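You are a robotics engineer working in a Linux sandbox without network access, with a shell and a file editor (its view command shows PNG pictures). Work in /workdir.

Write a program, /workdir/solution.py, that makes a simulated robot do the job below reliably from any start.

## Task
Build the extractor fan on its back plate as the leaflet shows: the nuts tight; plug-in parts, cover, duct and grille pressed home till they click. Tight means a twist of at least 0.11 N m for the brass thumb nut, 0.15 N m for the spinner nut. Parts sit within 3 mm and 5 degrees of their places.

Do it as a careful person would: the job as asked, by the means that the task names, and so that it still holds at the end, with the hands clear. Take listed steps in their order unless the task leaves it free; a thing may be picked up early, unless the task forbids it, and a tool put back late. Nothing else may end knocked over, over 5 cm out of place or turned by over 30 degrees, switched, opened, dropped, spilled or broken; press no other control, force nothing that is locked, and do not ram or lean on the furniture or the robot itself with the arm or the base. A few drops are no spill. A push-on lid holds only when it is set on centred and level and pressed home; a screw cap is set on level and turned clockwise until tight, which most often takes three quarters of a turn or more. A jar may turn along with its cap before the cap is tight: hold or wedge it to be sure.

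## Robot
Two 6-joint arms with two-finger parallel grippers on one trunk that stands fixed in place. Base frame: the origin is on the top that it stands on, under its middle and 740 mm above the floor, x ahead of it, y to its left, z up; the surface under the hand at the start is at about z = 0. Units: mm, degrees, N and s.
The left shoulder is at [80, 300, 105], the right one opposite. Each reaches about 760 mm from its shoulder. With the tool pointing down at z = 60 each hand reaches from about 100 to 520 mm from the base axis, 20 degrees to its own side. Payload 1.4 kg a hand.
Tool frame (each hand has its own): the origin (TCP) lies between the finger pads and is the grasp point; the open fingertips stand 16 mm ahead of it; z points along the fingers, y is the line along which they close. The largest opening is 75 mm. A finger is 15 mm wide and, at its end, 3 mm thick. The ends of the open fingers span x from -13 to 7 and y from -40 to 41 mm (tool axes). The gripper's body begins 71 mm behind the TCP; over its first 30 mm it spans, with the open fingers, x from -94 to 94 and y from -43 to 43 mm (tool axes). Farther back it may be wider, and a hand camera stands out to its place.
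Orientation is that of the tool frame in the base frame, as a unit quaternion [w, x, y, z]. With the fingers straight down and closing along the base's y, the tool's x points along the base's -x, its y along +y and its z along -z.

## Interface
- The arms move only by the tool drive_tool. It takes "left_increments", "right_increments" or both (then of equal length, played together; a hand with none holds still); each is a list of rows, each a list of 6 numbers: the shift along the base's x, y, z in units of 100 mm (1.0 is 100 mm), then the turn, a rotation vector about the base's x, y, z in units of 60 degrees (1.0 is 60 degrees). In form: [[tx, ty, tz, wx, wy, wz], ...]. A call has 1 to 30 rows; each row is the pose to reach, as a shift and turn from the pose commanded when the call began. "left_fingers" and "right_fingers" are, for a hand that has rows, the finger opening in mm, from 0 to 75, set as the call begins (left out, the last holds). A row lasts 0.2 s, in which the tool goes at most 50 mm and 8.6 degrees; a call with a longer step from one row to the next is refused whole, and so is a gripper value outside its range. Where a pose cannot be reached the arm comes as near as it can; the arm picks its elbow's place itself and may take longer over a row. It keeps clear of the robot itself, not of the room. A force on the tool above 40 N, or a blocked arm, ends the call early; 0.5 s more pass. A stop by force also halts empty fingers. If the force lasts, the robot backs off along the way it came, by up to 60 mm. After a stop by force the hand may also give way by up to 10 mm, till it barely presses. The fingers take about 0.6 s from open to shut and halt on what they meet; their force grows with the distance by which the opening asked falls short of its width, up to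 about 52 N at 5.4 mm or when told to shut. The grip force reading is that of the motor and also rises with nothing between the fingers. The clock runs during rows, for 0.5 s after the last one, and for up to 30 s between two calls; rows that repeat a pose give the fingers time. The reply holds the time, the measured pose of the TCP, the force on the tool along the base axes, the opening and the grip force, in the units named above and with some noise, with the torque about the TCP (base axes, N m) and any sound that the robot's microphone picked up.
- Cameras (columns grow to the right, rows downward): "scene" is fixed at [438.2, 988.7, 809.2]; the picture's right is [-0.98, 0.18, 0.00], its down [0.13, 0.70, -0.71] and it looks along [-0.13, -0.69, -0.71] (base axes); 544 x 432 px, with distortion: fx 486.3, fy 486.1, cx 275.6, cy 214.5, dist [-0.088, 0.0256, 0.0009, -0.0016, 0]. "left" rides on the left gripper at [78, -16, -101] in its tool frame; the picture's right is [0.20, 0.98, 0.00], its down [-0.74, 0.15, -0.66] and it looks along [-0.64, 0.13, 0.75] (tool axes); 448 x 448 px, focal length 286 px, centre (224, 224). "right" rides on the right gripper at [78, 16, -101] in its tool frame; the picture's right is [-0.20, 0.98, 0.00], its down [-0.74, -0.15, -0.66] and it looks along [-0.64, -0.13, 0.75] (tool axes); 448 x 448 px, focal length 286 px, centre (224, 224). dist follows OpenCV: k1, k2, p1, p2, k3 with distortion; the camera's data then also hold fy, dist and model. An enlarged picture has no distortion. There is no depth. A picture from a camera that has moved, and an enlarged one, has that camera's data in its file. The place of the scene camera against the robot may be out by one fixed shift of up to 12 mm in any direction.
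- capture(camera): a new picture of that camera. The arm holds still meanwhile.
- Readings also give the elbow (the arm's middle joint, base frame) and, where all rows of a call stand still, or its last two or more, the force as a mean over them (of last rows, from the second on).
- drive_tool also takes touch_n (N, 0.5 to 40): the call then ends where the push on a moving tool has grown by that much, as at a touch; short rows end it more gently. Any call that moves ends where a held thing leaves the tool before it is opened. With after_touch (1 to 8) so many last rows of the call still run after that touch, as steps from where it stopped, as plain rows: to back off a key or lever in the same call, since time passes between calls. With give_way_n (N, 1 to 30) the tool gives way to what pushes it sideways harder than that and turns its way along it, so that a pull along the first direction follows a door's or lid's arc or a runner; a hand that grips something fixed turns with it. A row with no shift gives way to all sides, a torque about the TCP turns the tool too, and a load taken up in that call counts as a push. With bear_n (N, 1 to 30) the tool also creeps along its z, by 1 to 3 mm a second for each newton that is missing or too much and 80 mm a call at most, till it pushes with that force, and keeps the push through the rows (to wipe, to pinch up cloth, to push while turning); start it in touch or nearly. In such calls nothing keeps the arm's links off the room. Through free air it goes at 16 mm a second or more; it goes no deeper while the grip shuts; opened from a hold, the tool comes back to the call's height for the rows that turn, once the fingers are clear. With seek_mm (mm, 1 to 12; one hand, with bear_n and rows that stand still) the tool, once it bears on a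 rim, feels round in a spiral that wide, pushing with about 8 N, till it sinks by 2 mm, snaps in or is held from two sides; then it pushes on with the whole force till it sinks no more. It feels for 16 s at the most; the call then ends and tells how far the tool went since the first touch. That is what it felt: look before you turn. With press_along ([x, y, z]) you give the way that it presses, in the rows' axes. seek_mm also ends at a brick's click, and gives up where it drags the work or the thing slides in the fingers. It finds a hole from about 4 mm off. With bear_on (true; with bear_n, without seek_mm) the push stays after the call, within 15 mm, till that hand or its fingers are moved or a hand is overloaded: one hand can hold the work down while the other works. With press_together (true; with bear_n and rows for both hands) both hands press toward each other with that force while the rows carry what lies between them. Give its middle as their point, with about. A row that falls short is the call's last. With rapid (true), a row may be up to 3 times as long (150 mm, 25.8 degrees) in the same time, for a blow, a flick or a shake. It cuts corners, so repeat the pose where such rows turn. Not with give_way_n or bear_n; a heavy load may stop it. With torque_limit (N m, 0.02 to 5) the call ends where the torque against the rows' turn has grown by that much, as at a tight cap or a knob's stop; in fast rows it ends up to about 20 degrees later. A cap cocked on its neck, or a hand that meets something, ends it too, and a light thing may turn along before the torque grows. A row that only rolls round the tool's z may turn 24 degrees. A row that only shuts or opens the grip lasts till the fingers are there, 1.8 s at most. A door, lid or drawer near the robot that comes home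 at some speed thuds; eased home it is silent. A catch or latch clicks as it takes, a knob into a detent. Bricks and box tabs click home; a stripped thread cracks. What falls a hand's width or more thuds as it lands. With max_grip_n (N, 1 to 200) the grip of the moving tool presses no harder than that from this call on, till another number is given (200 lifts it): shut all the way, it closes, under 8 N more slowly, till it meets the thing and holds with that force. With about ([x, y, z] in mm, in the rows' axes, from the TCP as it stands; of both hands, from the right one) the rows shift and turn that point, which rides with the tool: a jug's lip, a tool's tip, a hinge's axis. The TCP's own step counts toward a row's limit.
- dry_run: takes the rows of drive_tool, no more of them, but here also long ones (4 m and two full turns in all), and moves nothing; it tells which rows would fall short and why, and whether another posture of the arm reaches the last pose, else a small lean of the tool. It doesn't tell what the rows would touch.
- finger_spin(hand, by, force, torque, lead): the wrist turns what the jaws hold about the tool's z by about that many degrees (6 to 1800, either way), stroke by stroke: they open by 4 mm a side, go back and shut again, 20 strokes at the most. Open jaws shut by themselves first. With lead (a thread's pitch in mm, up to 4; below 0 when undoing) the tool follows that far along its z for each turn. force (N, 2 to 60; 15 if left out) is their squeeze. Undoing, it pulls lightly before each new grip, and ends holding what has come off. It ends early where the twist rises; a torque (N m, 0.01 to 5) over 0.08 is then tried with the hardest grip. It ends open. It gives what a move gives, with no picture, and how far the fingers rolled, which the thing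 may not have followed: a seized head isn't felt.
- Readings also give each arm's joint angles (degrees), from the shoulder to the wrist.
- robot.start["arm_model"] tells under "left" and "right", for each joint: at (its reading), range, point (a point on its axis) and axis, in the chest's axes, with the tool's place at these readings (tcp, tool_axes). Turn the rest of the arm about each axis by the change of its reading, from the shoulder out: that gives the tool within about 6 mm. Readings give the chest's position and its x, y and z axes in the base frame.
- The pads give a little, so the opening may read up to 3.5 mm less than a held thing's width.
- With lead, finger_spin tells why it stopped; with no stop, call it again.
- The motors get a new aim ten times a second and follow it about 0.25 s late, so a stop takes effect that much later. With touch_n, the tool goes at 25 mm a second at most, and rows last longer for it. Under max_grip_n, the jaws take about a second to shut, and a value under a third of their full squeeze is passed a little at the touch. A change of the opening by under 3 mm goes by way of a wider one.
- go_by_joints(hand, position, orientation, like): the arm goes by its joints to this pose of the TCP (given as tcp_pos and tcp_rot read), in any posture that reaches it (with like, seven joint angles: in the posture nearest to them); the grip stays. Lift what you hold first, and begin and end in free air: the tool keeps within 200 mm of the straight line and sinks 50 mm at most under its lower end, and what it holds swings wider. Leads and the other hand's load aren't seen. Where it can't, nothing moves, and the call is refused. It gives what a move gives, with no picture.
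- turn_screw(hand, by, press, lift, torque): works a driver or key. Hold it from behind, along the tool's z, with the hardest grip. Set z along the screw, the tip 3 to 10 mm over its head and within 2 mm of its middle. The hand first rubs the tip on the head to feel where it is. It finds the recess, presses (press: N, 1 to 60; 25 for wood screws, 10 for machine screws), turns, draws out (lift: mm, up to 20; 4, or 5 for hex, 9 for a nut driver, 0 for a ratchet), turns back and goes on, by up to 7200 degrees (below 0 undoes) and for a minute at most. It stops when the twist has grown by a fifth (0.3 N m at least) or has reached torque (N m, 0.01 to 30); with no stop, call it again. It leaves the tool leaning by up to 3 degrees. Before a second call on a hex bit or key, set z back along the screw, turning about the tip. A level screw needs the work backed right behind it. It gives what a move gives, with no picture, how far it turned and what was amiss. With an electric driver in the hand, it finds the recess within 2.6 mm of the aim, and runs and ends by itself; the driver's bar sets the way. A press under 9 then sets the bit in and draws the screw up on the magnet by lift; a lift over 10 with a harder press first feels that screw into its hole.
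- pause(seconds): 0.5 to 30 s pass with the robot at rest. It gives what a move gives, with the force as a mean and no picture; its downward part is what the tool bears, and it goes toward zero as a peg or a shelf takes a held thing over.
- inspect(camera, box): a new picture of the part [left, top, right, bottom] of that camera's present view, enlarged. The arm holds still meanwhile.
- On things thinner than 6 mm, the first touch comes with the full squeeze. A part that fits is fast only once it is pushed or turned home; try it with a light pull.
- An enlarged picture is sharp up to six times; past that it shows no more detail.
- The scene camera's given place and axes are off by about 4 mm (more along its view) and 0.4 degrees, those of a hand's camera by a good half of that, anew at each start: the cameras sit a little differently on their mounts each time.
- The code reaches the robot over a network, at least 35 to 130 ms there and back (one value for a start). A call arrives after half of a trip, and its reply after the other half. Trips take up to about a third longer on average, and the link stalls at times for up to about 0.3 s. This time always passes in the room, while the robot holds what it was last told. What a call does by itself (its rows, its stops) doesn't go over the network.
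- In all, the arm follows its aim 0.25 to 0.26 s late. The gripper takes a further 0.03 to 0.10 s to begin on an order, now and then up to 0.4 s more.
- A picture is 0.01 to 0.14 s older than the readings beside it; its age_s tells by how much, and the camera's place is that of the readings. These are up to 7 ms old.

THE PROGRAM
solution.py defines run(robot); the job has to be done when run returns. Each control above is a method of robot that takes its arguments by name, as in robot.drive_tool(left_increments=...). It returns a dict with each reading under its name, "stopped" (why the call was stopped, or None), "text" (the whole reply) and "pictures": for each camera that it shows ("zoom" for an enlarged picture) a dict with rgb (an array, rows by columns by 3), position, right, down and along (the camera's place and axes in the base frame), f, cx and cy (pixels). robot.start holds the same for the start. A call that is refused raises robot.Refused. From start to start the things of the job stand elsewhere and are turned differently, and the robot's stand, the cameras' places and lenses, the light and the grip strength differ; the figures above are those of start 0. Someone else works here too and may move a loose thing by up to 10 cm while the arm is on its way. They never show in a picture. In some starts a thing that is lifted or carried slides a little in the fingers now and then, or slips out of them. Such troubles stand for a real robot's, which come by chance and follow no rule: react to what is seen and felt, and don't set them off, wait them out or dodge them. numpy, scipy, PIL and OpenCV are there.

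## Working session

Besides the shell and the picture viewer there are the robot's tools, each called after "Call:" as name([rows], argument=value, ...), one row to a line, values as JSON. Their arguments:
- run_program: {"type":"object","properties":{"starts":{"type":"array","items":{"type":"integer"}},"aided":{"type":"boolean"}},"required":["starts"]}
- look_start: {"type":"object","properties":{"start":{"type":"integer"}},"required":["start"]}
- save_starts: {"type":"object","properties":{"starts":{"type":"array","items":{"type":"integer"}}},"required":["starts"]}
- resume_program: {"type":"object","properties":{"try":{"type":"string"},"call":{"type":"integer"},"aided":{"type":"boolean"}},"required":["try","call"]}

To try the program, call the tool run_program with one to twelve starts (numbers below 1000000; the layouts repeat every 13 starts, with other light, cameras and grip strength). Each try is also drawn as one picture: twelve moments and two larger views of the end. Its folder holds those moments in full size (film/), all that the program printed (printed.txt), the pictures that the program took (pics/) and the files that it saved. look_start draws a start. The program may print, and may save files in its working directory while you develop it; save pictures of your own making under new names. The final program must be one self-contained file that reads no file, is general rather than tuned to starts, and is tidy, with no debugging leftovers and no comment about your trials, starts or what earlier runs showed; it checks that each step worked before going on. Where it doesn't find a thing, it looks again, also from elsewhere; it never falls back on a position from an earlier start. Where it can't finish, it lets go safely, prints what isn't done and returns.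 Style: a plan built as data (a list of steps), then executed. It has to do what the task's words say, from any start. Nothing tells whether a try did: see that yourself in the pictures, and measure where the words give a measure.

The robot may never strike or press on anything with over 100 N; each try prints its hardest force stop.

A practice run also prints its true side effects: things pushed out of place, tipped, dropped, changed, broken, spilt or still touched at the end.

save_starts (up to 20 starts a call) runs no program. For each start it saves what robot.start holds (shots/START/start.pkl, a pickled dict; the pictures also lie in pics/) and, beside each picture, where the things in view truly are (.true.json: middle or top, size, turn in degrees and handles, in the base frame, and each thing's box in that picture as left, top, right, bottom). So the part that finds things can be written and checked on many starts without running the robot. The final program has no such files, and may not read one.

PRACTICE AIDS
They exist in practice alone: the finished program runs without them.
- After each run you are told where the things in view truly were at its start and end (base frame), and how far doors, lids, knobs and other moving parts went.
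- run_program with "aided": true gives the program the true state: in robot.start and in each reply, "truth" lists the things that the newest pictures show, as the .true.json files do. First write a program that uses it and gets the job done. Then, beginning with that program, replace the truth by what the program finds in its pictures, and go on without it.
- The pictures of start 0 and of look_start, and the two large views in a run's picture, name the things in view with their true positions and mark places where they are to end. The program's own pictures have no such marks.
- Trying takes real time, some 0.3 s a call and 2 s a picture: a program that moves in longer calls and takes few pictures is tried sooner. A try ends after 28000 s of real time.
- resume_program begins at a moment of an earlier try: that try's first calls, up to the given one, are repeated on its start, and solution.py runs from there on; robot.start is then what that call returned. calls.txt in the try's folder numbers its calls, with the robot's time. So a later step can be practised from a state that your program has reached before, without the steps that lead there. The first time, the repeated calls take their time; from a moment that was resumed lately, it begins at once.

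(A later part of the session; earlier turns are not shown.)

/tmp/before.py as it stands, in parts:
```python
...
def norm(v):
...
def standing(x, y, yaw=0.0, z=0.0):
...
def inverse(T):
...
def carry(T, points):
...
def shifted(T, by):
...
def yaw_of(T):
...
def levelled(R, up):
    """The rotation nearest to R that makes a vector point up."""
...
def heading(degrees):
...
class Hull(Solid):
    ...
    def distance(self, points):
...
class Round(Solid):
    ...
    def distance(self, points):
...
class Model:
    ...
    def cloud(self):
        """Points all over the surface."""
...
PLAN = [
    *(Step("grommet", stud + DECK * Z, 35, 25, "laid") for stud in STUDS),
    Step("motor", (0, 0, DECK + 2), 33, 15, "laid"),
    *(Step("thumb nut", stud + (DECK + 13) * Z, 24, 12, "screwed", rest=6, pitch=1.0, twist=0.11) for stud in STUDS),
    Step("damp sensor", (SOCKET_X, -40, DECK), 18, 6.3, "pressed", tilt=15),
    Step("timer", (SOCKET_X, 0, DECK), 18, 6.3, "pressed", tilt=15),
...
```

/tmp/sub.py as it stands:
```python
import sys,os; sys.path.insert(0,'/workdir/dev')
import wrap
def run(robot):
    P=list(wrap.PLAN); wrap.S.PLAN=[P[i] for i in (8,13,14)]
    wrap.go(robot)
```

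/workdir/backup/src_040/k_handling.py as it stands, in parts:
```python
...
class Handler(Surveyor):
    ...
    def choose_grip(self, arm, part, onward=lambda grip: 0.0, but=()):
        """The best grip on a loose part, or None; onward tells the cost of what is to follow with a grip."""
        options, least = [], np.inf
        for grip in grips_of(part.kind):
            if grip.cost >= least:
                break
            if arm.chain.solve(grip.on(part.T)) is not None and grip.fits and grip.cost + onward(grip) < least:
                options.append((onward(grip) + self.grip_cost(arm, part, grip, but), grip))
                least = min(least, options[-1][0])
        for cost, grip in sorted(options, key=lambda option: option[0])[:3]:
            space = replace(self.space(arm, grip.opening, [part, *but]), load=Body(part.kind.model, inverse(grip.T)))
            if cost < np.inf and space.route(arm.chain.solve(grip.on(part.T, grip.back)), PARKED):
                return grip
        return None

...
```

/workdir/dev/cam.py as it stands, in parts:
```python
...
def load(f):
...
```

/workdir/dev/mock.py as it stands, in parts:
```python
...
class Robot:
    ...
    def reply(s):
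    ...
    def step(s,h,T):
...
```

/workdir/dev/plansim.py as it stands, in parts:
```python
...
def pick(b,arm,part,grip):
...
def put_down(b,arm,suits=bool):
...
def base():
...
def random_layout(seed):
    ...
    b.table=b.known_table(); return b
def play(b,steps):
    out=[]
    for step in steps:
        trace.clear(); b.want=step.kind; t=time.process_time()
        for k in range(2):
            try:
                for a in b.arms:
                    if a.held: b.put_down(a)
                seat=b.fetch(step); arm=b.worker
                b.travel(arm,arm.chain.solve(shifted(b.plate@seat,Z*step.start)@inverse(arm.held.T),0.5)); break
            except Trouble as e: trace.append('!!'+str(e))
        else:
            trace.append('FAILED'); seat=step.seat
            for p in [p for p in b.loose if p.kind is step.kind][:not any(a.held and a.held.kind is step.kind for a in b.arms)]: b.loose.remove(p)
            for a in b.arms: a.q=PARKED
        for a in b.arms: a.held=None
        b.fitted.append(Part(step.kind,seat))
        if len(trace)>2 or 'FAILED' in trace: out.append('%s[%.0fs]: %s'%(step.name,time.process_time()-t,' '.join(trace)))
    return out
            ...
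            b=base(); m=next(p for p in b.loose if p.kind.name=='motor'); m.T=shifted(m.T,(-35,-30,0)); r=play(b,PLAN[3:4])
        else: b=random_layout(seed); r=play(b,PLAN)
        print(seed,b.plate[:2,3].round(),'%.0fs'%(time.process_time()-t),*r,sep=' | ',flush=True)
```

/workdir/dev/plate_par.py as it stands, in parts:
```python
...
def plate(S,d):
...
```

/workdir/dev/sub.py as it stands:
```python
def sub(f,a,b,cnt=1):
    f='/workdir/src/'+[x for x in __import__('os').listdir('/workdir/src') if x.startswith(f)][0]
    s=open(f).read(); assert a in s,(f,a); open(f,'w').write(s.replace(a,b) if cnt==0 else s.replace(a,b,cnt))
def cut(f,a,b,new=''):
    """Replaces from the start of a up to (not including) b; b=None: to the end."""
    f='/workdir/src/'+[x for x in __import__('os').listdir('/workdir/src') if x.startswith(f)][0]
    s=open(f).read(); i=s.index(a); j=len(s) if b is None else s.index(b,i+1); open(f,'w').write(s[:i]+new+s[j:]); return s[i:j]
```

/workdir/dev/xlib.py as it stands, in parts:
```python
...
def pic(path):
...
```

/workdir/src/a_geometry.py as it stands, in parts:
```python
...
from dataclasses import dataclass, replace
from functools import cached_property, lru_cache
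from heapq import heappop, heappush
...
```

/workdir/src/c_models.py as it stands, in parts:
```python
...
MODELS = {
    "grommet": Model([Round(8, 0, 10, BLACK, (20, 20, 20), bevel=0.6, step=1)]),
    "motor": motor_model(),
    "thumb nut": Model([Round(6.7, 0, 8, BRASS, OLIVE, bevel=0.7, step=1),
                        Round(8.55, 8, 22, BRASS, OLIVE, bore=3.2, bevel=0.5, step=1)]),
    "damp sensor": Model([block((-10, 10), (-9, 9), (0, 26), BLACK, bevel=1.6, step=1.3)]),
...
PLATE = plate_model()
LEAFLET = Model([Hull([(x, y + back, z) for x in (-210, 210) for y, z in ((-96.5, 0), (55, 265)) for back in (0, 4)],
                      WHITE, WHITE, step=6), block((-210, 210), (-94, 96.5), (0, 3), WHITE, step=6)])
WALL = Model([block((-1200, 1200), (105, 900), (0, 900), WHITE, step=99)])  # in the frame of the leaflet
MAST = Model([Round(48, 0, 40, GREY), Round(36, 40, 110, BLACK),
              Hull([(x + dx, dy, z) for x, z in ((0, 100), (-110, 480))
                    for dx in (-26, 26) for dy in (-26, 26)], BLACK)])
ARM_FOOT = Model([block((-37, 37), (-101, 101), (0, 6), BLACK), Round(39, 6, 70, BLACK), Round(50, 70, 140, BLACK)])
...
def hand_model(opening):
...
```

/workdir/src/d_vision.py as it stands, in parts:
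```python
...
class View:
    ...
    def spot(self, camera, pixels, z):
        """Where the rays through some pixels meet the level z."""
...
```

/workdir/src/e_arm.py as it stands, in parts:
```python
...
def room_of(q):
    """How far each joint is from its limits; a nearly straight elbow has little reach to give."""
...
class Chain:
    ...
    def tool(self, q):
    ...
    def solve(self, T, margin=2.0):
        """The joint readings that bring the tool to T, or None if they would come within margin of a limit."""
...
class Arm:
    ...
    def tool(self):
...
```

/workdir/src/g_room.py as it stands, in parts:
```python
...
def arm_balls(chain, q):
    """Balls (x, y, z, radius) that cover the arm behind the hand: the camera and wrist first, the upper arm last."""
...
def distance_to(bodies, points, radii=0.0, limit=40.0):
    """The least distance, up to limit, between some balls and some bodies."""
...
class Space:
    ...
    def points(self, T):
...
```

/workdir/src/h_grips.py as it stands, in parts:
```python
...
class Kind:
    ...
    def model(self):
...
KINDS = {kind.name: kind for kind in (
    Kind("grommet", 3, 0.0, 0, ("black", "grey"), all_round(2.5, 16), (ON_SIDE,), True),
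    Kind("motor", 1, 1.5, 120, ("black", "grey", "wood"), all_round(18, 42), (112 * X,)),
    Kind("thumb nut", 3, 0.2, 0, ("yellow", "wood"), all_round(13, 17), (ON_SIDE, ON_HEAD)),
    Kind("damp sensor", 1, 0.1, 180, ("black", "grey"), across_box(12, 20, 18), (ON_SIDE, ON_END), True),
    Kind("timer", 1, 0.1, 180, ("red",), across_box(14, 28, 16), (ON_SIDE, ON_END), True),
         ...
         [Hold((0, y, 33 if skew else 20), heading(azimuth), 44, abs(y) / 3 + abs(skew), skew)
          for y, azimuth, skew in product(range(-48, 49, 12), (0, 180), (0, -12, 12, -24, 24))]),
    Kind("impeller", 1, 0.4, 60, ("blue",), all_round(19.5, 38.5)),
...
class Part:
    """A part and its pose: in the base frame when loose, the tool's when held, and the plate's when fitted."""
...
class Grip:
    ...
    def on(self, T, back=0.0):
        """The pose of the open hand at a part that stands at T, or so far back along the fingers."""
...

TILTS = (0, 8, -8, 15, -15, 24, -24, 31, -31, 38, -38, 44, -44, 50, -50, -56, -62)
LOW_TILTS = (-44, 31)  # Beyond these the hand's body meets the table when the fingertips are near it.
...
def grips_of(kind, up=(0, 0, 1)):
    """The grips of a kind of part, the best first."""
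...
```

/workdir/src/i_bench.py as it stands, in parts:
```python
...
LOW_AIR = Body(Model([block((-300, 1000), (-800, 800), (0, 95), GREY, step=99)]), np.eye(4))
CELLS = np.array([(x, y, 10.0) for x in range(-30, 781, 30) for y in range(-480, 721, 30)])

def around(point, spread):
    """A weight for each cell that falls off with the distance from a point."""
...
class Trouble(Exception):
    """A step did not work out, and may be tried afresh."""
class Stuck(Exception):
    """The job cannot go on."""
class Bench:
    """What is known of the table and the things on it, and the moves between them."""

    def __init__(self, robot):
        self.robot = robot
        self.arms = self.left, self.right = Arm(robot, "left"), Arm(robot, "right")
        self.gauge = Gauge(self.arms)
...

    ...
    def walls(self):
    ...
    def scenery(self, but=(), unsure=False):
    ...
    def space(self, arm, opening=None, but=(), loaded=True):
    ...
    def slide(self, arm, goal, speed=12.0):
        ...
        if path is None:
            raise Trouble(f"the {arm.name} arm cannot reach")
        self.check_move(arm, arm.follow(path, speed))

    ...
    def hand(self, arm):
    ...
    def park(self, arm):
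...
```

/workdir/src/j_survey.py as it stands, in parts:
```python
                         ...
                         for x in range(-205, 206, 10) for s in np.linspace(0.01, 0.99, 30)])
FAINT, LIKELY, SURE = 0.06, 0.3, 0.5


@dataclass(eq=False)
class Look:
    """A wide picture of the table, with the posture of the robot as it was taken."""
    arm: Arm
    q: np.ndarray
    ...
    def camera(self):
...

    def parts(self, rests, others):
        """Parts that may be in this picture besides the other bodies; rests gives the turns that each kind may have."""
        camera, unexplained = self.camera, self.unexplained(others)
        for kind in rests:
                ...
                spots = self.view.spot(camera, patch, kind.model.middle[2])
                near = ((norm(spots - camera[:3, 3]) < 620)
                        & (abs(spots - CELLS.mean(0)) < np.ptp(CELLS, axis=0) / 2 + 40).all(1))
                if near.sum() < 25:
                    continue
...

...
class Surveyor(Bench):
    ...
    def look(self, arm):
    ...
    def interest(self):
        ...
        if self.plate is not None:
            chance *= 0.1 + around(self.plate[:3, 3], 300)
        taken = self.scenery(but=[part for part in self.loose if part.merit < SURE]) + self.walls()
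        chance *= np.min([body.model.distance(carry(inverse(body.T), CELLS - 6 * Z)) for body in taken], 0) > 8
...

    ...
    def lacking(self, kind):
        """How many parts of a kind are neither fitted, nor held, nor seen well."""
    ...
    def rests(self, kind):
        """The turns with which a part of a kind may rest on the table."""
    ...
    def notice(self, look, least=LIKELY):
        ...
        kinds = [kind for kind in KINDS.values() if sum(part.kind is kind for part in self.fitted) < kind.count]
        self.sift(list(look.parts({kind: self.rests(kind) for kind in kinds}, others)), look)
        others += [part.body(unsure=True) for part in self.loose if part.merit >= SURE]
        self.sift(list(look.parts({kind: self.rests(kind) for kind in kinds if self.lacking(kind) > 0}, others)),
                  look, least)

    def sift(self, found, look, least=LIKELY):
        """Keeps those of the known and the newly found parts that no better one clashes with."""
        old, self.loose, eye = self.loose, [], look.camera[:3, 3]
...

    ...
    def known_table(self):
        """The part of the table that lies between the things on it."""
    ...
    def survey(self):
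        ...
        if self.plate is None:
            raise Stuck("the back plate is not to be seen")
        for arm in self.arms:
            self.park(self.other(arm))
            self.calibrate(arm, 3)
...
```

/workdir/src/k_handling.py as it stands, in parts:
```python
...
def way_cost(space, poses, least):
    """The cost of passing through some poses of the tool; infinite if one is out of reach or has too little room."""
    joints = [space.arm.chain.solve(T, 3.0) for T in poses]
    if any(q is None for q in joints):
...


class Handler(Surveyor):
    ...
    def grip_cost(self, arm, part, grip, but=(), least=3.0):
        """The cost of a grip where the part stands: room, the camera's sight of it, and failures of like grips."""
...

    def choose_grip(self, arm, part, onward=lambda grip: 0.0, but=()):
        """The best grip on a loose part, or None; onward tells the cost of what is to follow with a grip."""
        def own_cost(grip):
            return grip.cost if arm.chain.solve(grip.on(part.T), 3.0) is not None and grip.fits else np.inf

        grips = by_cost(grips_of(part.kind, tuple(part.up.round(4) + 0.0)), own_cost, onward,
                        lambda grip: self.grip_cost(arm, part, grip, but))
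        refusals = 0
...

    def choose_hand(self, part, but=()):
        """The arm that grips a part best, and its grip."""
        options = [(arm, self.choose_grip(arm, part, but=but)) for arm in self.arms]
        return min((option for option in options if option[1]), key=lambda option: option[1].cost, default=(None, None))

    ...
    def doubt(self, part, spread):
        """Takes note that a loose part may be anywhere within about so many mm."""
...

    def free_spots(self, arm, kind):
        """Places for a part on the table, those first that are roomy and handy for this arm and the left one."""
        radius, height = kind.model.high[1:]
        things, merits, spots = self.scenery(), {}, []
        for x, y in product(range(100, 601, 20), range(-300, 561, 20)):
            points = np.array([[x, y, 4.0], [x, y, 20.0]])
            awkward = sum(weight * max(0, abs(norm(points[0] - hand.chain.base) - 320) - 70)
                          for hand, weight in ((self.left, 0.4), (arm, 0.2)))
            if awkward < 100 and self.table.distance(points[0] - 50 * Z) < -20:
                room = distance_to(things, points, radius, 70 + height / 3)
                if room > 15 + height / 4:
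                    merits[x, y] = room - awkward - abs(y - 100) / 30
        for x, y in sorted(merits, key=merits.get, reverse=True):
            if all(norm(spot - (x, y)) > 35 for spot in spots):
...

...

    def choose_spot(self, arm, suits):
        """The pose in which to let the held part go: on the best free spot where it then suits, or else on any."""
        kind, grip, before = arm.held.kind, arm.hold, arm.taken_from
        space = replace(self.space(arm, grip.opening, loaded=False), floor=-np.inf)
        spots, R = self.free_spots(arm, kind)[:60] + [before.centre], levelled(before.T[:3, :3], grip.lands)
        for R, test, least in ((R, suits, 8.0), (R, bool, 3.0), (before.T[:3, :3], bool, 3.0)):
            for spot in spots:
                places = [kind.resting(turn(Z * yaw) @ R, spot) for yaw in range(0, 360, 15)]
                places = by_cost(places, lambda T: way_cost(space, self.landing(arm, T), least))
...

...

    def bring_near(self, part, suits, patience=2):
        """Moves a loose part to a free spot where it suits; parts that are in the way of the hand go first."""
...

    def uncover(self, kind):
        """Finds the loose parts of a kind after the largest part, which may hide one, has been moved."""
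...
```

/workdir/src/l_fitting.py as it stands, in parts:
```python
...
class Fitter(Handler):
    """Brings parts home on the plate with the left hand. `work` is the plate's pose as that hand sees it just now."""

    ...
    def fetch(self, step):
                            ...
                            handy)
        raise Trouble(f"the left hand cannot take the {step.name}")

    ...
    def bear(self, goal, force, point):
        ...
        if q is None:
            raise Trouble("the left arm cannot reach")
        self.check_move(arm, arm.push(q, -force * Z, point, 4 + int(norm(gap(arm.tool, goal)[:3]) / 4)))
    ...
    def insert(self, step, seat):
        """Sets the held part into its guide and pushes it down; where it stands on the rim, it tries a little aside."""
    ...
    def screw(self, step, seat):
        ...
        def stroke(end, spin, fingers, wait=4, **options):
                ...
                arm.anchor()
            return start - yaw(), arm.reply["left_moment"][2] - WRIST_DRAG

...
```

View /tmp/s.png

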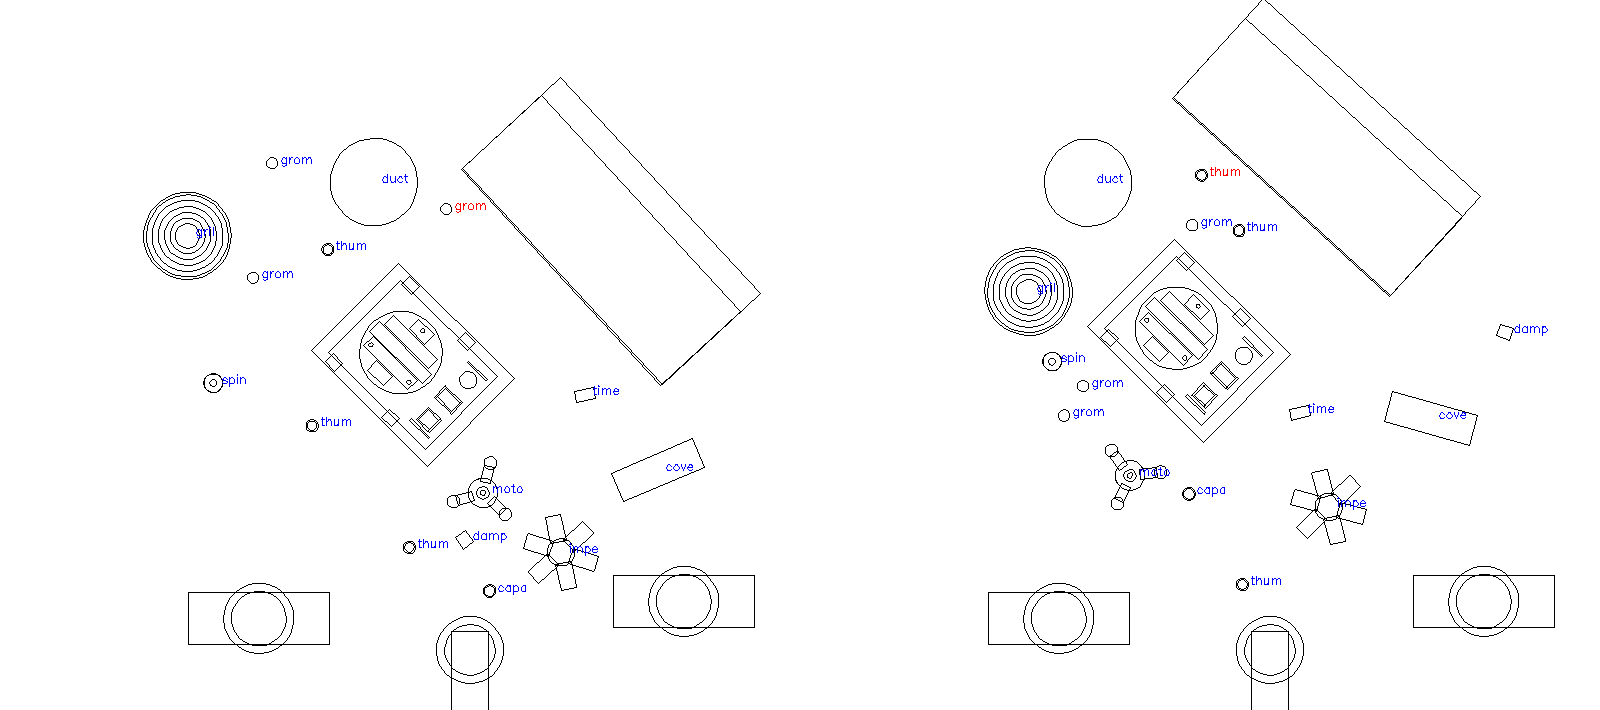

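```bash
cd /workdir && cat > dev/why.py <<'EOF'
import sys; sys.path.insert(0,'/workdir/dev')
from xlib import *
KEY={id(m):k for k,m in MODELS.items()}|{id(PLATE):'plate',id(LEAFLET):'leaflet',id(MAST):'mast',id(ARM_FOOT):'foot',id(WALL):'wall'}
def why(b,p,n=5):
  res=[]
  for arm in b.arms:
   for g in grips_of(p.kind):
    qs=[arm.chain.solve(g.on(p.T,g.back*s),0.0) for s in (0,.5,1)]
    if any(q is None for q in qs): continue
    sp=b.space(arm,g.opening,b.loose,False); worst=(99,)
    for k,q in enumerate(qs):
        T,balls=arm.chain.tool(q),arm_balls(arm.chain,q); pts=sp.points(T)
        bf=np.flatnonzero(hand_model(round(sp.opening)).cloud[:,2]<-40)
        c={'hand-'+KEY[id(bd.model)]:distance_to([bd],pts) for bd in sp.bodies}
        c|={'ball%d-'%j+KEY[id(bd.model)]:distance_to([bd],balls[j:j+1,:3],balls[j:j+1,3]) for bd in sp.bodies for j in range(11)}
        c['floor']=min((balls[:11,2]-balls[:11,3]).min(),pts[bf,2].min())-4
        s=sorted(c,key=c.get)[:2]
        worst=min(worst,(round(float(c[s[0]]),1),k,s[0],round(float(c[s[1]]),1),s[1]))
    res.append((worst,arm.name,g.tilt,round(yaw_of(g.on(p.T))),bool(g.fits),qs[0].round(),'room %.1f'%room_of(qs[0]).min()))
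  for r in sorted(res,key=lambda r:-r[0][0])[:n]: print('  ',r)
EOF
cat > /tmp/t5.py <<'EOF'
import sys; sys.path.insert(0,'/workdir/dev')
from plansim import *
from why import why
for seed,at in ((12,(630,34)),(3,(678,98))):
    b=random_layout(seed); p=min(b.loose,key=lambda p:norm(p.T[:2,3]-at)); print(seed); why(b,p,7)
b=base()
for n in ('243_right','280_right','315_right','347_right','232_left'):
    v=pic('/workdir/runs/055_start85/pics/%s.png'%n); px={'243':(220,160),'280':(225,140),'315':(222,160),'347':(222,160),'232':(290,158)}[n[:3]]
    print(n,v.read[:3,3],v.spot(v.read,np.array(px),20).round())
EOF
timeout 500 python /tmp/t5.py | cut -c1-300; python dev/strip.py 055_start85 553 760
```

```text
12
   ((12.2, 0, 'floor', 26.1, 'ball0-plate'), 'right', -44, 29, True, array([32., 66., 35., 33., 93.,  0.]), 'room 3.0')
   ((12.2, 0, 'floor', 29.6, 'hand-leaflet'), 'right', -44, 41, True, array([ 30.,  67.,  32.,  35.,  84., -10.]), 'room 2.4')
   ((4.2, 0, 'ball0-plate', 12.2, 'floor'), 'left', -44, -55, True, array([ 20.,  72.,  23.,  50.,  66., -29.]), 'room 0.6')
   ((3.7, 0, 'ball0-plate', 12.2, 'floor'), 'left', -44, 5, True, array([ 29.,  72.,  24.,  50., 113.,  24.]), 'room 0.8')
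   ((2.3, 0, 'ball0-plate', 12.2, 'floor'), 'right', -44, 17, True, array([ 34.,  69.,  29.,  38., 103.,  10.]), 'room 1.8')
   ((-1.8, 0, 'ball0-plate', 12.2, 'floor'), 'left', -44, -43, True, array([ 22.,  63.,  41.,  37.,  75., -18.]), 'room 4.2')
   ((-1.8, 0, 'ball0-plate', 12.2, 'floor'), 'left', -44, -7, True, array([ 28.,  63.,  41.,  37., 104.,  13.]), 'room 4.2')
3
   ((-0.3, 0, 'ball0-plate', 7.7, 'floor'), 'left', -50, -38, True, array([ 14.,  65.,  38.,  33.,  72., -18.]), 'room 3.7')
   ((-0.3, 0, 'ball0-plate', 7.7, 'floor'), 'left', -50, 10, True, array([ 23.,  71.,  26.,  42., 115.,  20.]), 'room 1.2')
   ((-6.3, 0, 'ball0-plate', 7.7, 'floor'), 'left', -50, -26, True, array([16., 61., 46., 27., 82., -8.]), 'room 5.2')
   ((-6.3, 0, 'ball0-plate', 7.7, 'floor'), 'left', -50, -2, True, array([ 21.,  63.,  42.,  30., 104.,  10.]), 'room 4.5')
   ((-7.5, 0, 'floor', 12.4, 'ball0-plate'), 'left', -56, -50, True, array([ 11.,  65.,  42.,  28.,  58., -26.]), 'room 4.5')
   ((-7.5, 0, 'floor', -1.5, 'ball0-plate'), 'left', -56, 10, True, array([ 24.,  62.,  49.,  23., 117.,  18.]), 'room 5.7')
   ((-7.5, 0, 'floor', 26.8, 'ball0-plate'), 'left', -56, 22, True, array([ 26.,  74.,  22.,  42., 128.,  29.]), 'room 0.4')
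243_right [ 509.5 -173.3  178.5] [ 474. -100.   20.]
280_right [ 518.1 -166.8  179.3] [ 481. -110.   20.]
315_right [ 125.2 -207.5  169.5] [ 202. -244.   20.]
347_right [ 123.7 -207.7  170.4] [ 202. -242.   20.]
232_left [341.7  90.6 239. ] [472. -92.  20.]
24
```

View /tmp/s.png

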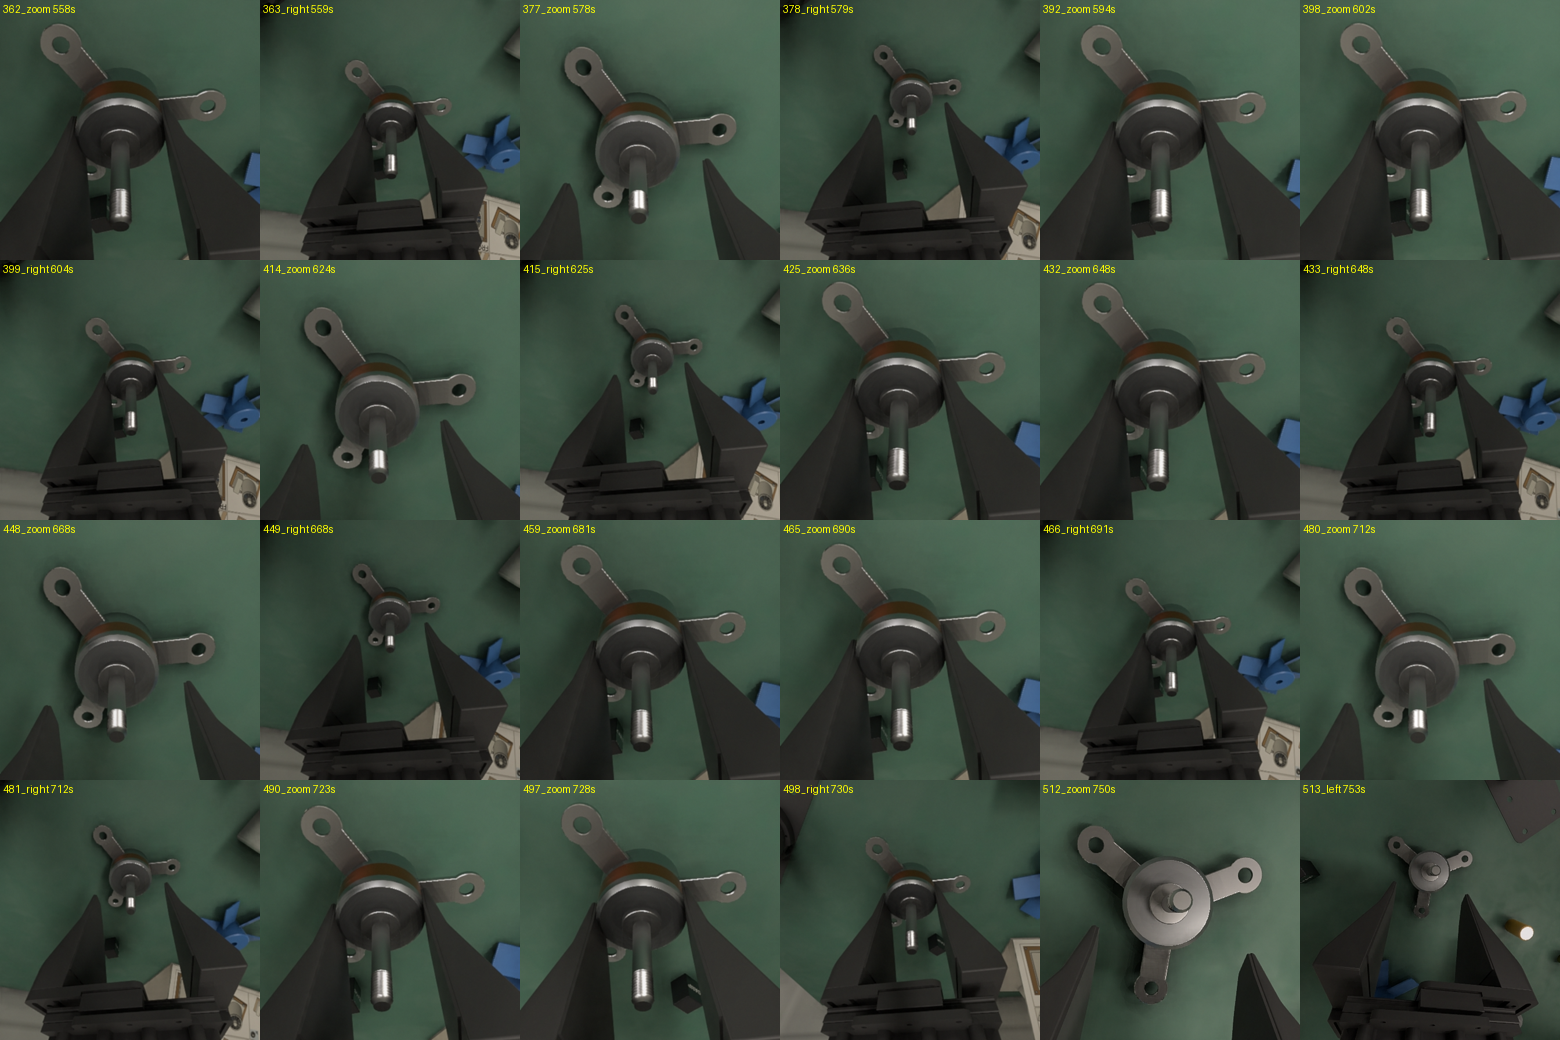

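```bash
cd /workdir && cat > /tmp/t6.py <<'EOF'
import sys; sys.path.insert(0,'/workdir/dev')
from plansim import *
for at in ((474,-100),(202,-244),(420,-260)):
    b=base(); m=next(p for p in b.loose if p.kind.name=='motor'); m.T[:2,3]=at; print(at,play(b,PLAN[3:4]) or trace)
EOF
timeout 250 python /tmp/t6.py | cut -c1-400
sed -i 's/self\.left\b/self.worker/g; s/self\.right\b/self.helper/g' src/*.py
sed -i 's/b\.left\b/b.worker/g; s/b\.right\b/b.helper/g' dev/wrap.py dev/chaos_runner.py dev/exp_rub.py
cat > /tmp/e.py <<'EOF'
import sys,os,re; sys.path.insert(0,'/workdir/dev')
from sub import *
sub('i_','''    """What is known of the table and the things on it, and the moves between them."""
''','''    """What is known of the table and the things on it, and the moves between them.

    The arm that is nearer to the plate is the worker; the helper brings it the parts that it cannot reach.
    """
''')
sub('i_','range(-480, 721, 30)','range(-720, 721, 30)')
sub('j_','''            raise Stuck("the back plate is not to be seen")
''','''            raise Stuck("the back plate is not to be seen")
        self.worker, self.helper = sorted(self.arms, key=lambda arm: norm(self.plate[:3, 3] - arm.chain.base))
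''')
sub('j_','''    def parts(self, rests, others):
        """Parts that may be in this picture besides the other bodies; rests gives the turns that each kind may have."""
''','''    def parts(self, rests, others, plate):
        """Parts that may lie about the plate besides the other bodies; rests gives the turns that each kind may have."""
''')
sub('j_','''                near = ((norm(spots - camera[:3, 3]) < 620)
                        & (abs(spots - CELLS.mean(0)) < np.ptp(CELLS, axis=0) / 2 + 40).all(1))
''','''                near = (norm(spots - camera[:3, 3]) < 620) & on_bench(spots, plate)
''')
sub('j_','''            chance *= 0.1 + around(self.plate[:3, 3], 300)
''','''            chance *= (0.1 + around(self.plate[:3, 3], 300)) * on_bench(CELLS, self.plate)
''')
sub('j_','''FAINT, LIKELY, SURE = 0.06, 0.3, 0.5
''','''FAINT, LIKELY, SURE = 0.06, 0.3, 0.5


def on_bench(points, plate):
    """Whether points lie before the robot and within an arm's length to either side of the plate."""
    return (abs(points[:, 0] - 375) < 445) & (abs(points[:, 1] - plate[1, 3]) < 630)
''')
sub('j_','''        self.sift(list(look.parts({kind: self.rests(kind) for kind in kinds}, others)), look)
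''','''        self.sift(list(look.parts({kind: self.rests(kind) for kind in kinds}, others, self.plate)), look)
''')
cut('j_','''        self.sift(list(look.parts({kind: self.rests(kind) for kind in kinds if self.lacking''','''
    def sift''','''        lacking = {kind: self.rests(kind) for kind in kinds if self.lacking(kind) > 0}
        self.sift(list(look.parts(lacking, others, self.plate)), look, least)
''')
# handling
sub('k_','''    joints = [space.arm.chain.solve(T, 3.0) for T in poses]''','''    joints = [space.arm.chain.solve(T, min(3.0, 2 * least)) for T in poses]''')
sub('k_','''onward=lambda grip: 0.0, but=()):''','''onward=lambda grip: 0.0, but=(), least=3.0):''')
sub('k_','''arm.chain.solve(grip.on(part.T), 3.0) is not None''','''arm.chain.solve(grip.on(part.T)) is not None''')
sub('k_','''lambda grip: self.grip_cost(arm, part, grip, but))''','''lambda grip: self.grip_cost(arm, part, grip, but, least))''')
sub('k_','''    def choose_hand(self, part, but=()):''','''    def choose_hand(self, part, **terms):''')
sub('k_','''self.choose_grip(arm, part, but=but))''','''self.choose_grip(arm, part, **terms))''')
cut('k_','''    def free_spots(''','''        for x, y in sorted(merits''','''    def free_spots(self, arm, kind):
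        """Places for a part on the table, those first that are roomy and handy for this arm and the worker."""
        radius, height = kind.model.high[1:]
        things, merits, spots, side = self.scenery(), {}, [], self.worker.chain.side
        for x, y in product(range(100, 601, 20), side * np.arange(-300, 561, 20)):
            points = np.array([[x, y, 4.0], [x, y, 20.0]])
            reaches = norm(points[0] - [self.worker.chain.base, arm.chain.base])
            if reaches.max() < 640 and self.table.distance(points[0] - 50 * Z) < -20:
                room = distance_to(things, points, radius, 70 + height / 3)
                awkward = np.maximum(0, abs(reaches - 320) - 70) @ (0.4, 0.2) + abs(y - 100 * side) / 30
                if room > 15:
                    merits[x, y] = room - awkward - 50 * (room < 15 + height / 4)
''')
cut('k_','''    def choose_spot(''','''            for spot in spots:''','''    def choose_spot(self, arm, suits):
        """The pose in which to let the held part go: where it suits, else where the worker gets it, else anywhere."""
        kind, grip, before = arm.held.kind, arm.hold, arm.taken_from
        space = replace(self.space(arm, grip.opening, loaded=False), floor=-np.inf)
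        spots, R = self.free_spots(arm, kind)[:80] + [before.centre], levelled(before.T[:3, :3], grip.lands)
        for R, test, least in ((R, suits, 8.0), (R, partial(self.choose_grip, self.worker), 3.0), (R, bool, 3.0),
                               (before.T[:3, :3], bool, 3.0)):
''')
sub('a_','cached_property, lru_cache','cached_property, lru_cache, partial')
cut('k_','''    def bring_near(''','''    def uncover''','''    def move(self, arm, part, grip, suits):
        """Takes a loose part to a free spot, if it can be to one where it suits. Gives the part as it rests there."""
        self.park(self.other(arm))
        self.pick(arm, part, grip)
        self.park(arm)
        moved = self.put_down(arm, suits)
        if part.kind in self.fallen:
            self.fallen[part.kind] = moved.T[:3, 2]
        self.park(self.helper)
        return moved

    def bring_near(self, part, suits, patience=2):
        """Moves a loose part to where it suits, by one hand or by both in turn; parts that are in the way go first."""
        self.park(self.worker)
        arm, grip = self.choose_hand(part)
        if grip is None and patience:
            arm, grip = self.choose_hand(part, but=self.loose, least=1.0)
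            for other in [other for other in self.loose if grip and other is not part]:
                if self.grip_cost(arm, part, grip, [rest for rest in self.loose if rest is not other], 1.0) == np.inf:
                    self.bring_near(other, lambda moved: norm(moved.T[:2, 3] - part.T[:2, 3]) > 150, patience - 1)
        if grip is None:
            arm, grip = self.choose_hand(part, least=1.0)
        if grip is None:
            self.doubt(part, 70)
            raise Trouble(f"no hand can grip the {part.kind.name}")
        part = self.move(arm, part, grip, suits)
        if arm is self.helper and part.upright and not suits(part) and (grip := self.choose_grip(self.worker, part)):
            self.move(self.worker, part, grip, suits)

''')
sub('l_','''Brings parts home on the plate with the left hand. `work` is the plate's pose as that hand sees it just now.''','''Brings parts home on the plate. `work` is the plate's pose as the worker's hand sees it just now.''')
sub('l_','''f"the left hand cannot take the {step.name}"''','''f"the {self.worker.name} hand cannot take the {step.name}"''')
sub('l_','''Trouble("the left arm cannot reach")''','''Trouble(f"the {arm.name} arm cannot reach")''')
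sub('l_','''arm.reply["left_moment"]''','''arm.reply[f"{arm.name}_moment"]''')
sub('h_','(0, -12, 12, -24, 24))','(0, -12, 12, -24, 24, -36, 36))')
sub('h_','44, -44, 50, -50, -56, -62)','-41, 44, -44, -47, 50, -50, -53, -56, -62)')
EOF
python /tmp/e.py; grep -n '"left"\|left hand\|left arm\|\.left\b\|\.right\b' src/*.py | cut -c1-160; timeout 250 python /tmp/t6.py | cut -c1-400
```

```text
(474, -100) ['l-31(474,-100)']
(202, -244) ['l31(202,-244)']
(420, -260) ['r-44(420,-260)', 'l0(200,240)']
src/e_arm.py:10:MOUNTS = {"left": twist([78.18, -16.14, -99.42, -34.37, -27.98, 74.69]),
src/e_arm.py:46:        self.side = 1 if name == "left" else -1
src/i_bench.py:33:        self.arms = self.worker, self.helper = Arm(robot, "left"), Arm(robot, "right")
src/l_fitting.py:112:        """Gets a part into the left hand, by way of a free spot if need be. Gives the pose that it is to have."""
(474, -100) ['l-31(474,-100)']
(202, -244) ['l31(202,-244)']
(420, -260) ['r-41(420,-260)', 'l0(120,60)']
```

```bash
cd /workdir && python - <<'EOF'
import sys; sys.path.insert(0,'/workdir/dev')
from sub import *
sub('l_','Gets a part into the left hand, by way of a free spot if need be. Gives the pose that it is to have.',"Gets a part into the worker's hand, by way of a free spot if need be. Gives the pose that it is to have.")
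s=open('dev/plansim.py').read()
s=s.replace("def play(b,steps):","""def real_layout(seed):
    b=base(); rng=np.random.default_rng(seed); p,ps=lay.L[seed%13]; K={k[:4]:v for k,v in KINDS.items()}
    b.plate=standing(*p[:3]); b.leaflet=standing(*p[3:]); b.fitted=[]; b.loose=[]
    th=json.load(open(f'/workdir/shots/{seed%13}/pics/000_scene.true.json'))['things']
    for k,x,y in ps: b.loose.append(Part(K[k],standing(x,y,min(th,key=lambda t:np.hypot(t['centre'][0]-x,t['centre'][1]-y))['yaw']),.8))
    b.table=b.known_table(); return b
def nudge(b,kind,rng):
    for part in [p for p in b.loose if p.kind is kind][:1]:
        for _ in range(30):
            T=shifted(part.T,rng.uniform(40,100)*heading(rng.uniform(0,360))); at=T[:3,3]
            if 100<min(norm(at+(0,0,10)-(80,s*300,105)) for s in (1,-1))<646 and at[0]>0 and distance_to(b.scenery([part])+b.walls(),carry(T,kind.model.cloud))>12 and not(abs((l:=carry(inverse(b.leaflet),at))[0])<250 and l[1]>-100): part.T=T; break
def play(b,steps,rng=None):""")
s=s.replace("        for k in range(2):\n","        if rng: nudge(b,step.kind,rng)\n        for k in range(2):\n")
s=s.replace("        else: b=random_layout","        elif seed>=1000: b=real_layout(seed); r=play(b,PLAN,np.random.default_rng(seed))\n        else: b=random_layout")
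s=s.replace("        print(seed,b.plate","        if r or seed%10<2: print(seed,b.plate")
open('dev/plansim.py','w').write(s)
EOF
(timeout 570 python dev/plansim.py "[12,*range(1000,1080,2)]" > /tmp/r1.txt 2>&1 & timeout 570 python dev/plansim.py "[3,*range(1001,1080,2)]" > /tmp/r2.txt 2>&1; wait); cat /tmp/r1.txt /tmp/r2.txt | cut -c1-420
```

```text
1000 | [424. 169.] | 19s
1010 | [425. 100.] | 12s
1020 | [378. 223.] | 15s
1030 | [424.  99.] | 22s
1040 | [425. 169.] | 15s
1042 | [389. 133.] | 19s | grommet[3s]: l-31(603,218)duct l-31(628,220) l0(160,40)
Traceback (most recent call last):
  File "/workdir/dev/plansim.py", line 71, in <module>
    elif seed>=1000: b=real_layout(seed); r=play(b,PLAN,np.random.default_rng(seed))
                                            ~~~~^^^^^^^^^^^^^^^^^^^^^^^^^^^^^^^^^^^^
  File "/workdir/dev/plansim.py", line 55, in play
    seat=b.fetch(step); arm=b.worker
  File "/tmp/S_3514.py", line 2259, in fetch
    self.bring_near(min(parts, key=lambda part: min(norm(part.centre - arm.chain.base) for arm in self.arms)),
    ~~~~~~~~~~~~~~~^^^^^^^^^^^^^^^^^^^^^^^^^^^^^^^^^^^^^^^^^^^^^^^^^^^^^^^^^^^^^^^^^^^^^^^^^^^^^^^^^^^^^^^^^^^
  File "/tmp/S_3514.py", line 2113, in bring_near
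    self.doubt(part, 70)
    ~~~~~~~~~~^^^^^^^^^^
  File "/tmp/S_3514.py", line 1971, in doubt
    part.merit, self.unseen = LIKELY, np.maximum(self.unseen, 3 * around(part.T[:3, 3], spread))
                                      ~~~~~~~~~~^^^^^^^^^^^^^^^^^^^^^^^^^^^^^^^^^^^^^^^^^^^^^^^^
ValueError: operands could not be broadcast together with shapes (1148,) (1372,) 
Traceback (most recent call last):
  File "/workdir/dev/plansim.py", line 72, in <module>
    else: b=random_layout(seed); r=play(b,PLAN)
                                   ~~~~^^^^^^^^
  File "/workdir/dev/plansim.py", line 55, in play
    seat=b.fetch(step); arm=b.worker
  File "/tmp/S_3515.py", line 2259, in fetch
    self.bring_near(min(parts, key=lambda part: min(norm(part.centre - arm.chain.base) for arm in self.arms)),
    ~~~~~~~~~~~~~~~^^^^^^^^^^^^^^^^^^^^^^^^^^^^^^^^^^^^^^^^^^^^^^^^^^^^^^^^^^^^^^^^^^^^^^^^^^^^^^^^^^^^^^^^^^^
  File "/tmp/S_3515.py", line 2113, in bring_near
    self.doubt(part, 70)
    ~~~~~~~~~~^^^^^^^^^^
  File "/tmp/S_3515.py", line 1971, in doubt
    part.merit, self.unseen = LIKELY, np.maximum(self.unseen, 3 * around(part.T[:3, 3], spread))
                                      ~~~~~~~~~~^^^^^^^^^^^^^^^^^^^^^^^^^^^^^^^^^^^^^^^^^^^^^^^^
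ValueError: operands could not be broadcast together with shapes (1148,) (1372,) 
```

```bash
cd /workdir; ls; ls dev backup src; cmp solution.py backup/solution_055.py && echo same; cat dev/plansim.py
```

```text
backup
dev
mos.py
pics
runs
shots
solution.py
src
start0
backup:
solution_047.py
solution_055.py
src_035b
src_040
src_044
src_045
src_050
src_051
src_054
src_055

dev:
__pycache__
build.py
cam.py
chaos_runner.py
d.py
dimfit.py
e1.py
ends.py
exp1.py
exp2.py
exp_rub.py
farmap.py
feas.py
feas2.py
full_runner.py
g1.py
g2.py
hyp.py
ins.py
kin.py
lags.txt
lay.py
lib.py
maps.py
mock.py
optm.py
parts_par.py
plan_test.py
plansim.py
plate_par.py
plates.json
probes.py
reachmap.py
s1.py
s2.py
s3.py
s4.py
s5.py
same.py
strip.py
sub.py
t1.py
t10.py
t11.py
t12.py
t13.py
t14.py
t15.py
t16.py
t17.py
t18.py
t19.py
t2.py
t20.py
t21.py
t22.py
t23.py
t24.py
t25.py
t26.py
t27.py
t3.py
t4.py
t5.py
t6.py
t7.py
t8.py
t9.py
u1.py
u2.py
u3.py
u4.py
why.py
wrap.py
xlib.py
xlib_old.py

src:
a_geometry.py
b_solids.py
c_models.py
d_vision.py
e_arm.py
f_gauge.py
g_room.py
h_grips.py
i_bench.py
j_survey.py
k_handling.py
l_fitting.py
m_plan.py
same
"""Planning-only simulation on random layouts."""
import sys; sys.path.insert(0,'/workdir/dev')
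from xlib import *
import mock,lay
Arm.listen=lambda a,r:r; Arm.allows=lambda a,p:True
trace=[]
def pick(b,arm,part,grip):
    b.travel(arm,arm.chain.solve(grip.on(part.T,grip.back),1.0),grip.opening)
    arm.hold,arm.taken_from=grip,part; arm.held=Part(part.kind,inverse(grip.T),.8); b.loose.remove(part); arm.opening=grip.width
    trace.append('%s%d(%.0f,%.0f)'%(arm.name[0],grip.tilt,*part.T[:2,3])+('' if part.kind is b.want else part.kind.name[:4]))
def travel(b,arm,goal,fingers=None):
    if b.way(arm,goal,fingers or 0) is None: raise Trouble('no way')
    arm.q=goal
    if fingers: arm.opening=fingers
def put_down(b,arm,suits=bool):
    T=b.choose_spot(arm,suits); b.travel(arm,arm.chain.solve(b.landing(arm,T)[0])); p=b.released(arm,T); b.loose.append(p); arm.held=None; arm.opening=arm.hold.opening; return p
Fitter.pick,Fitter.travel,Fitter.put_down=pick,travel,put_down
Fitter.find=lambda b,kind:[p for p in b.loose if p.kind is kind]
def base():
    b=offline('/workdir/runs/056_start85/s02.state'); b.robot=mock.Robot.__new__(mock.Robot)
    for a in b.arms: a.robot=b.robot; a.q=PARKED
    if not hasattr(b,'worker'): b.worker,b.helper=b.arms
    return b
def random_layout(seed):
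    b=base(); rng=np.random.default_rng(seed); p,_=lay.L[rng.integers(13)]
    b.plate=standing(*p[:3]); b.leaflet=b.plate@standing(rng.uniform(-70,100),334,rng.uniform(-4,4)); b.fitted=[]; b.loose=[]
    for kind in sorted(KINDS.values(),key=lambda k:-k.bulk):
        pool=[carry(inverse(standing(*q[:3])),(x,y,0)) for q,ps in lay.L.values() for k,x,y in ps if k==kind.name[:4]]
        for _ in range(kind.count):
            while True:
                at=carry(b.plate,pool[rng.integers(len(pool))]+rng.normal(0,45,3)*(1,1,0)); part=Part(kind,standing(*at[:2],rng.uniform(0,360)),.8)
                if 130<min(norm(part.centre-(80,s*300,105)) for s in (1,-1))<646 and at[0]>0 and carry(inverse(b.plate),at)[0]<530 and carry(inverse(b.plate),at)[1]>-290 and distance_to(b.scenery()+b.walls(),carry(part.T,kind.model.cloud))>20 and not(abs((l:=carry(inverse(b.leaflet),at))[0])<250 and l[1]>-100): break
            b.loose.append(part)
    b.table=b.known_table(); return b
def real_layout(seed):
    b=base(); rng=np.random.default_rng(seed); p,ps=lay.L[seed%13]; K={k[:4]:v for k,v in KINDS.items()}
    b.plate=standing(*p[:3]); b.leaflet=standing(*p[3:]); b.fitted=[]; b.loose=[]
    th=json.load(open(f'/workdir/shots/{seed%13}/pics/000_scene.true.json'))['things']
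    for k,x,y in ps: b.loose.append(Part(K[k],standing(x,y,min(th,key=lambda t:np.hypot(t['centre'][0]-x,t['centre'][1]-y))['yaw']),.8))
    b.table=b.known_table(); return b
def nudge(b,kind,rng):
    for part in [p for p in b.loose if p.kind is kind][:1]:
        for _ in range(30):
            T=shifted(part.T,rng.uniform(40,100)*heading(rng.uniform(0,360))); at=T[:3,3]
            if 100<min(norm(at+(0,0,10)-(80,s*300,105)) for s in (1,-1))<646 and at[0]>0 and distance_to(b.scenery([part])+b.walls(),carry(T,kind.model.cloud))>12 and not(abs((l:=carry(inverse(b.leaflet),at))[0])<250 and l[1]>-100): part.T=T; break
def play(b,steps,rng=None):
    out=[]
    for step in steps:
        trace.clear(); b.want=step.kind; t=time.process_time()
        if rng: nudge(b,step.kind,rng)
        for k in range(2):
            try:
                for a in b.arms:
                    if a.held: b.put_down(a)
                seat=b.fetch(step); arm=b.worker
                b.travel(arm,arm.chain.solve(shifted(b.plate@seat,Z*step.start)@inverse(arm.held.T),0.5)); break
            except Trouble as e: trace.append('!!'+str(e))
        else:
            trace.append('FAILED'); seat=step.seat
            for p in [p for p in b.loose if p.kind is step.kind][:not any(a.held and a.held.kind is step.kind for a in b.arms)]: b.loose.remove(p)
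            for a in b.arms: a.q=PARKED
        for a in b.arms: a.held=None
        b.fitted.append(Part(step.kind,seat))
        if len(trace)>2 or 'FAILED' in trace: out.append('%s[%.0fs]: %s'%(step.name,time.process_time()-t,' '.join(trace)))
    return out
if __name__=='__main__':
    for seed in eval(sys.argv[1]):
        t=time.process_time()
        if seed<0:
            b=base(); m=next(p for p in b.loose if p.kind.name=='motor'); m.T=shifted(m.T,(-35,-30,0)); r=play(b,PLAN[3:4])
        elif seed>=1000: b=real_layout(seed); r=play(b,PLAN,np.random.default_rng(seed))
        else: b=random_layout(seed); r=play(b,PLAN)
        if r or seed%10<2: print(seed,b.plate[:2,3].round(),'%.0fs'%(time.process_time()-t),*r,sep=' | ',flush=True)
```

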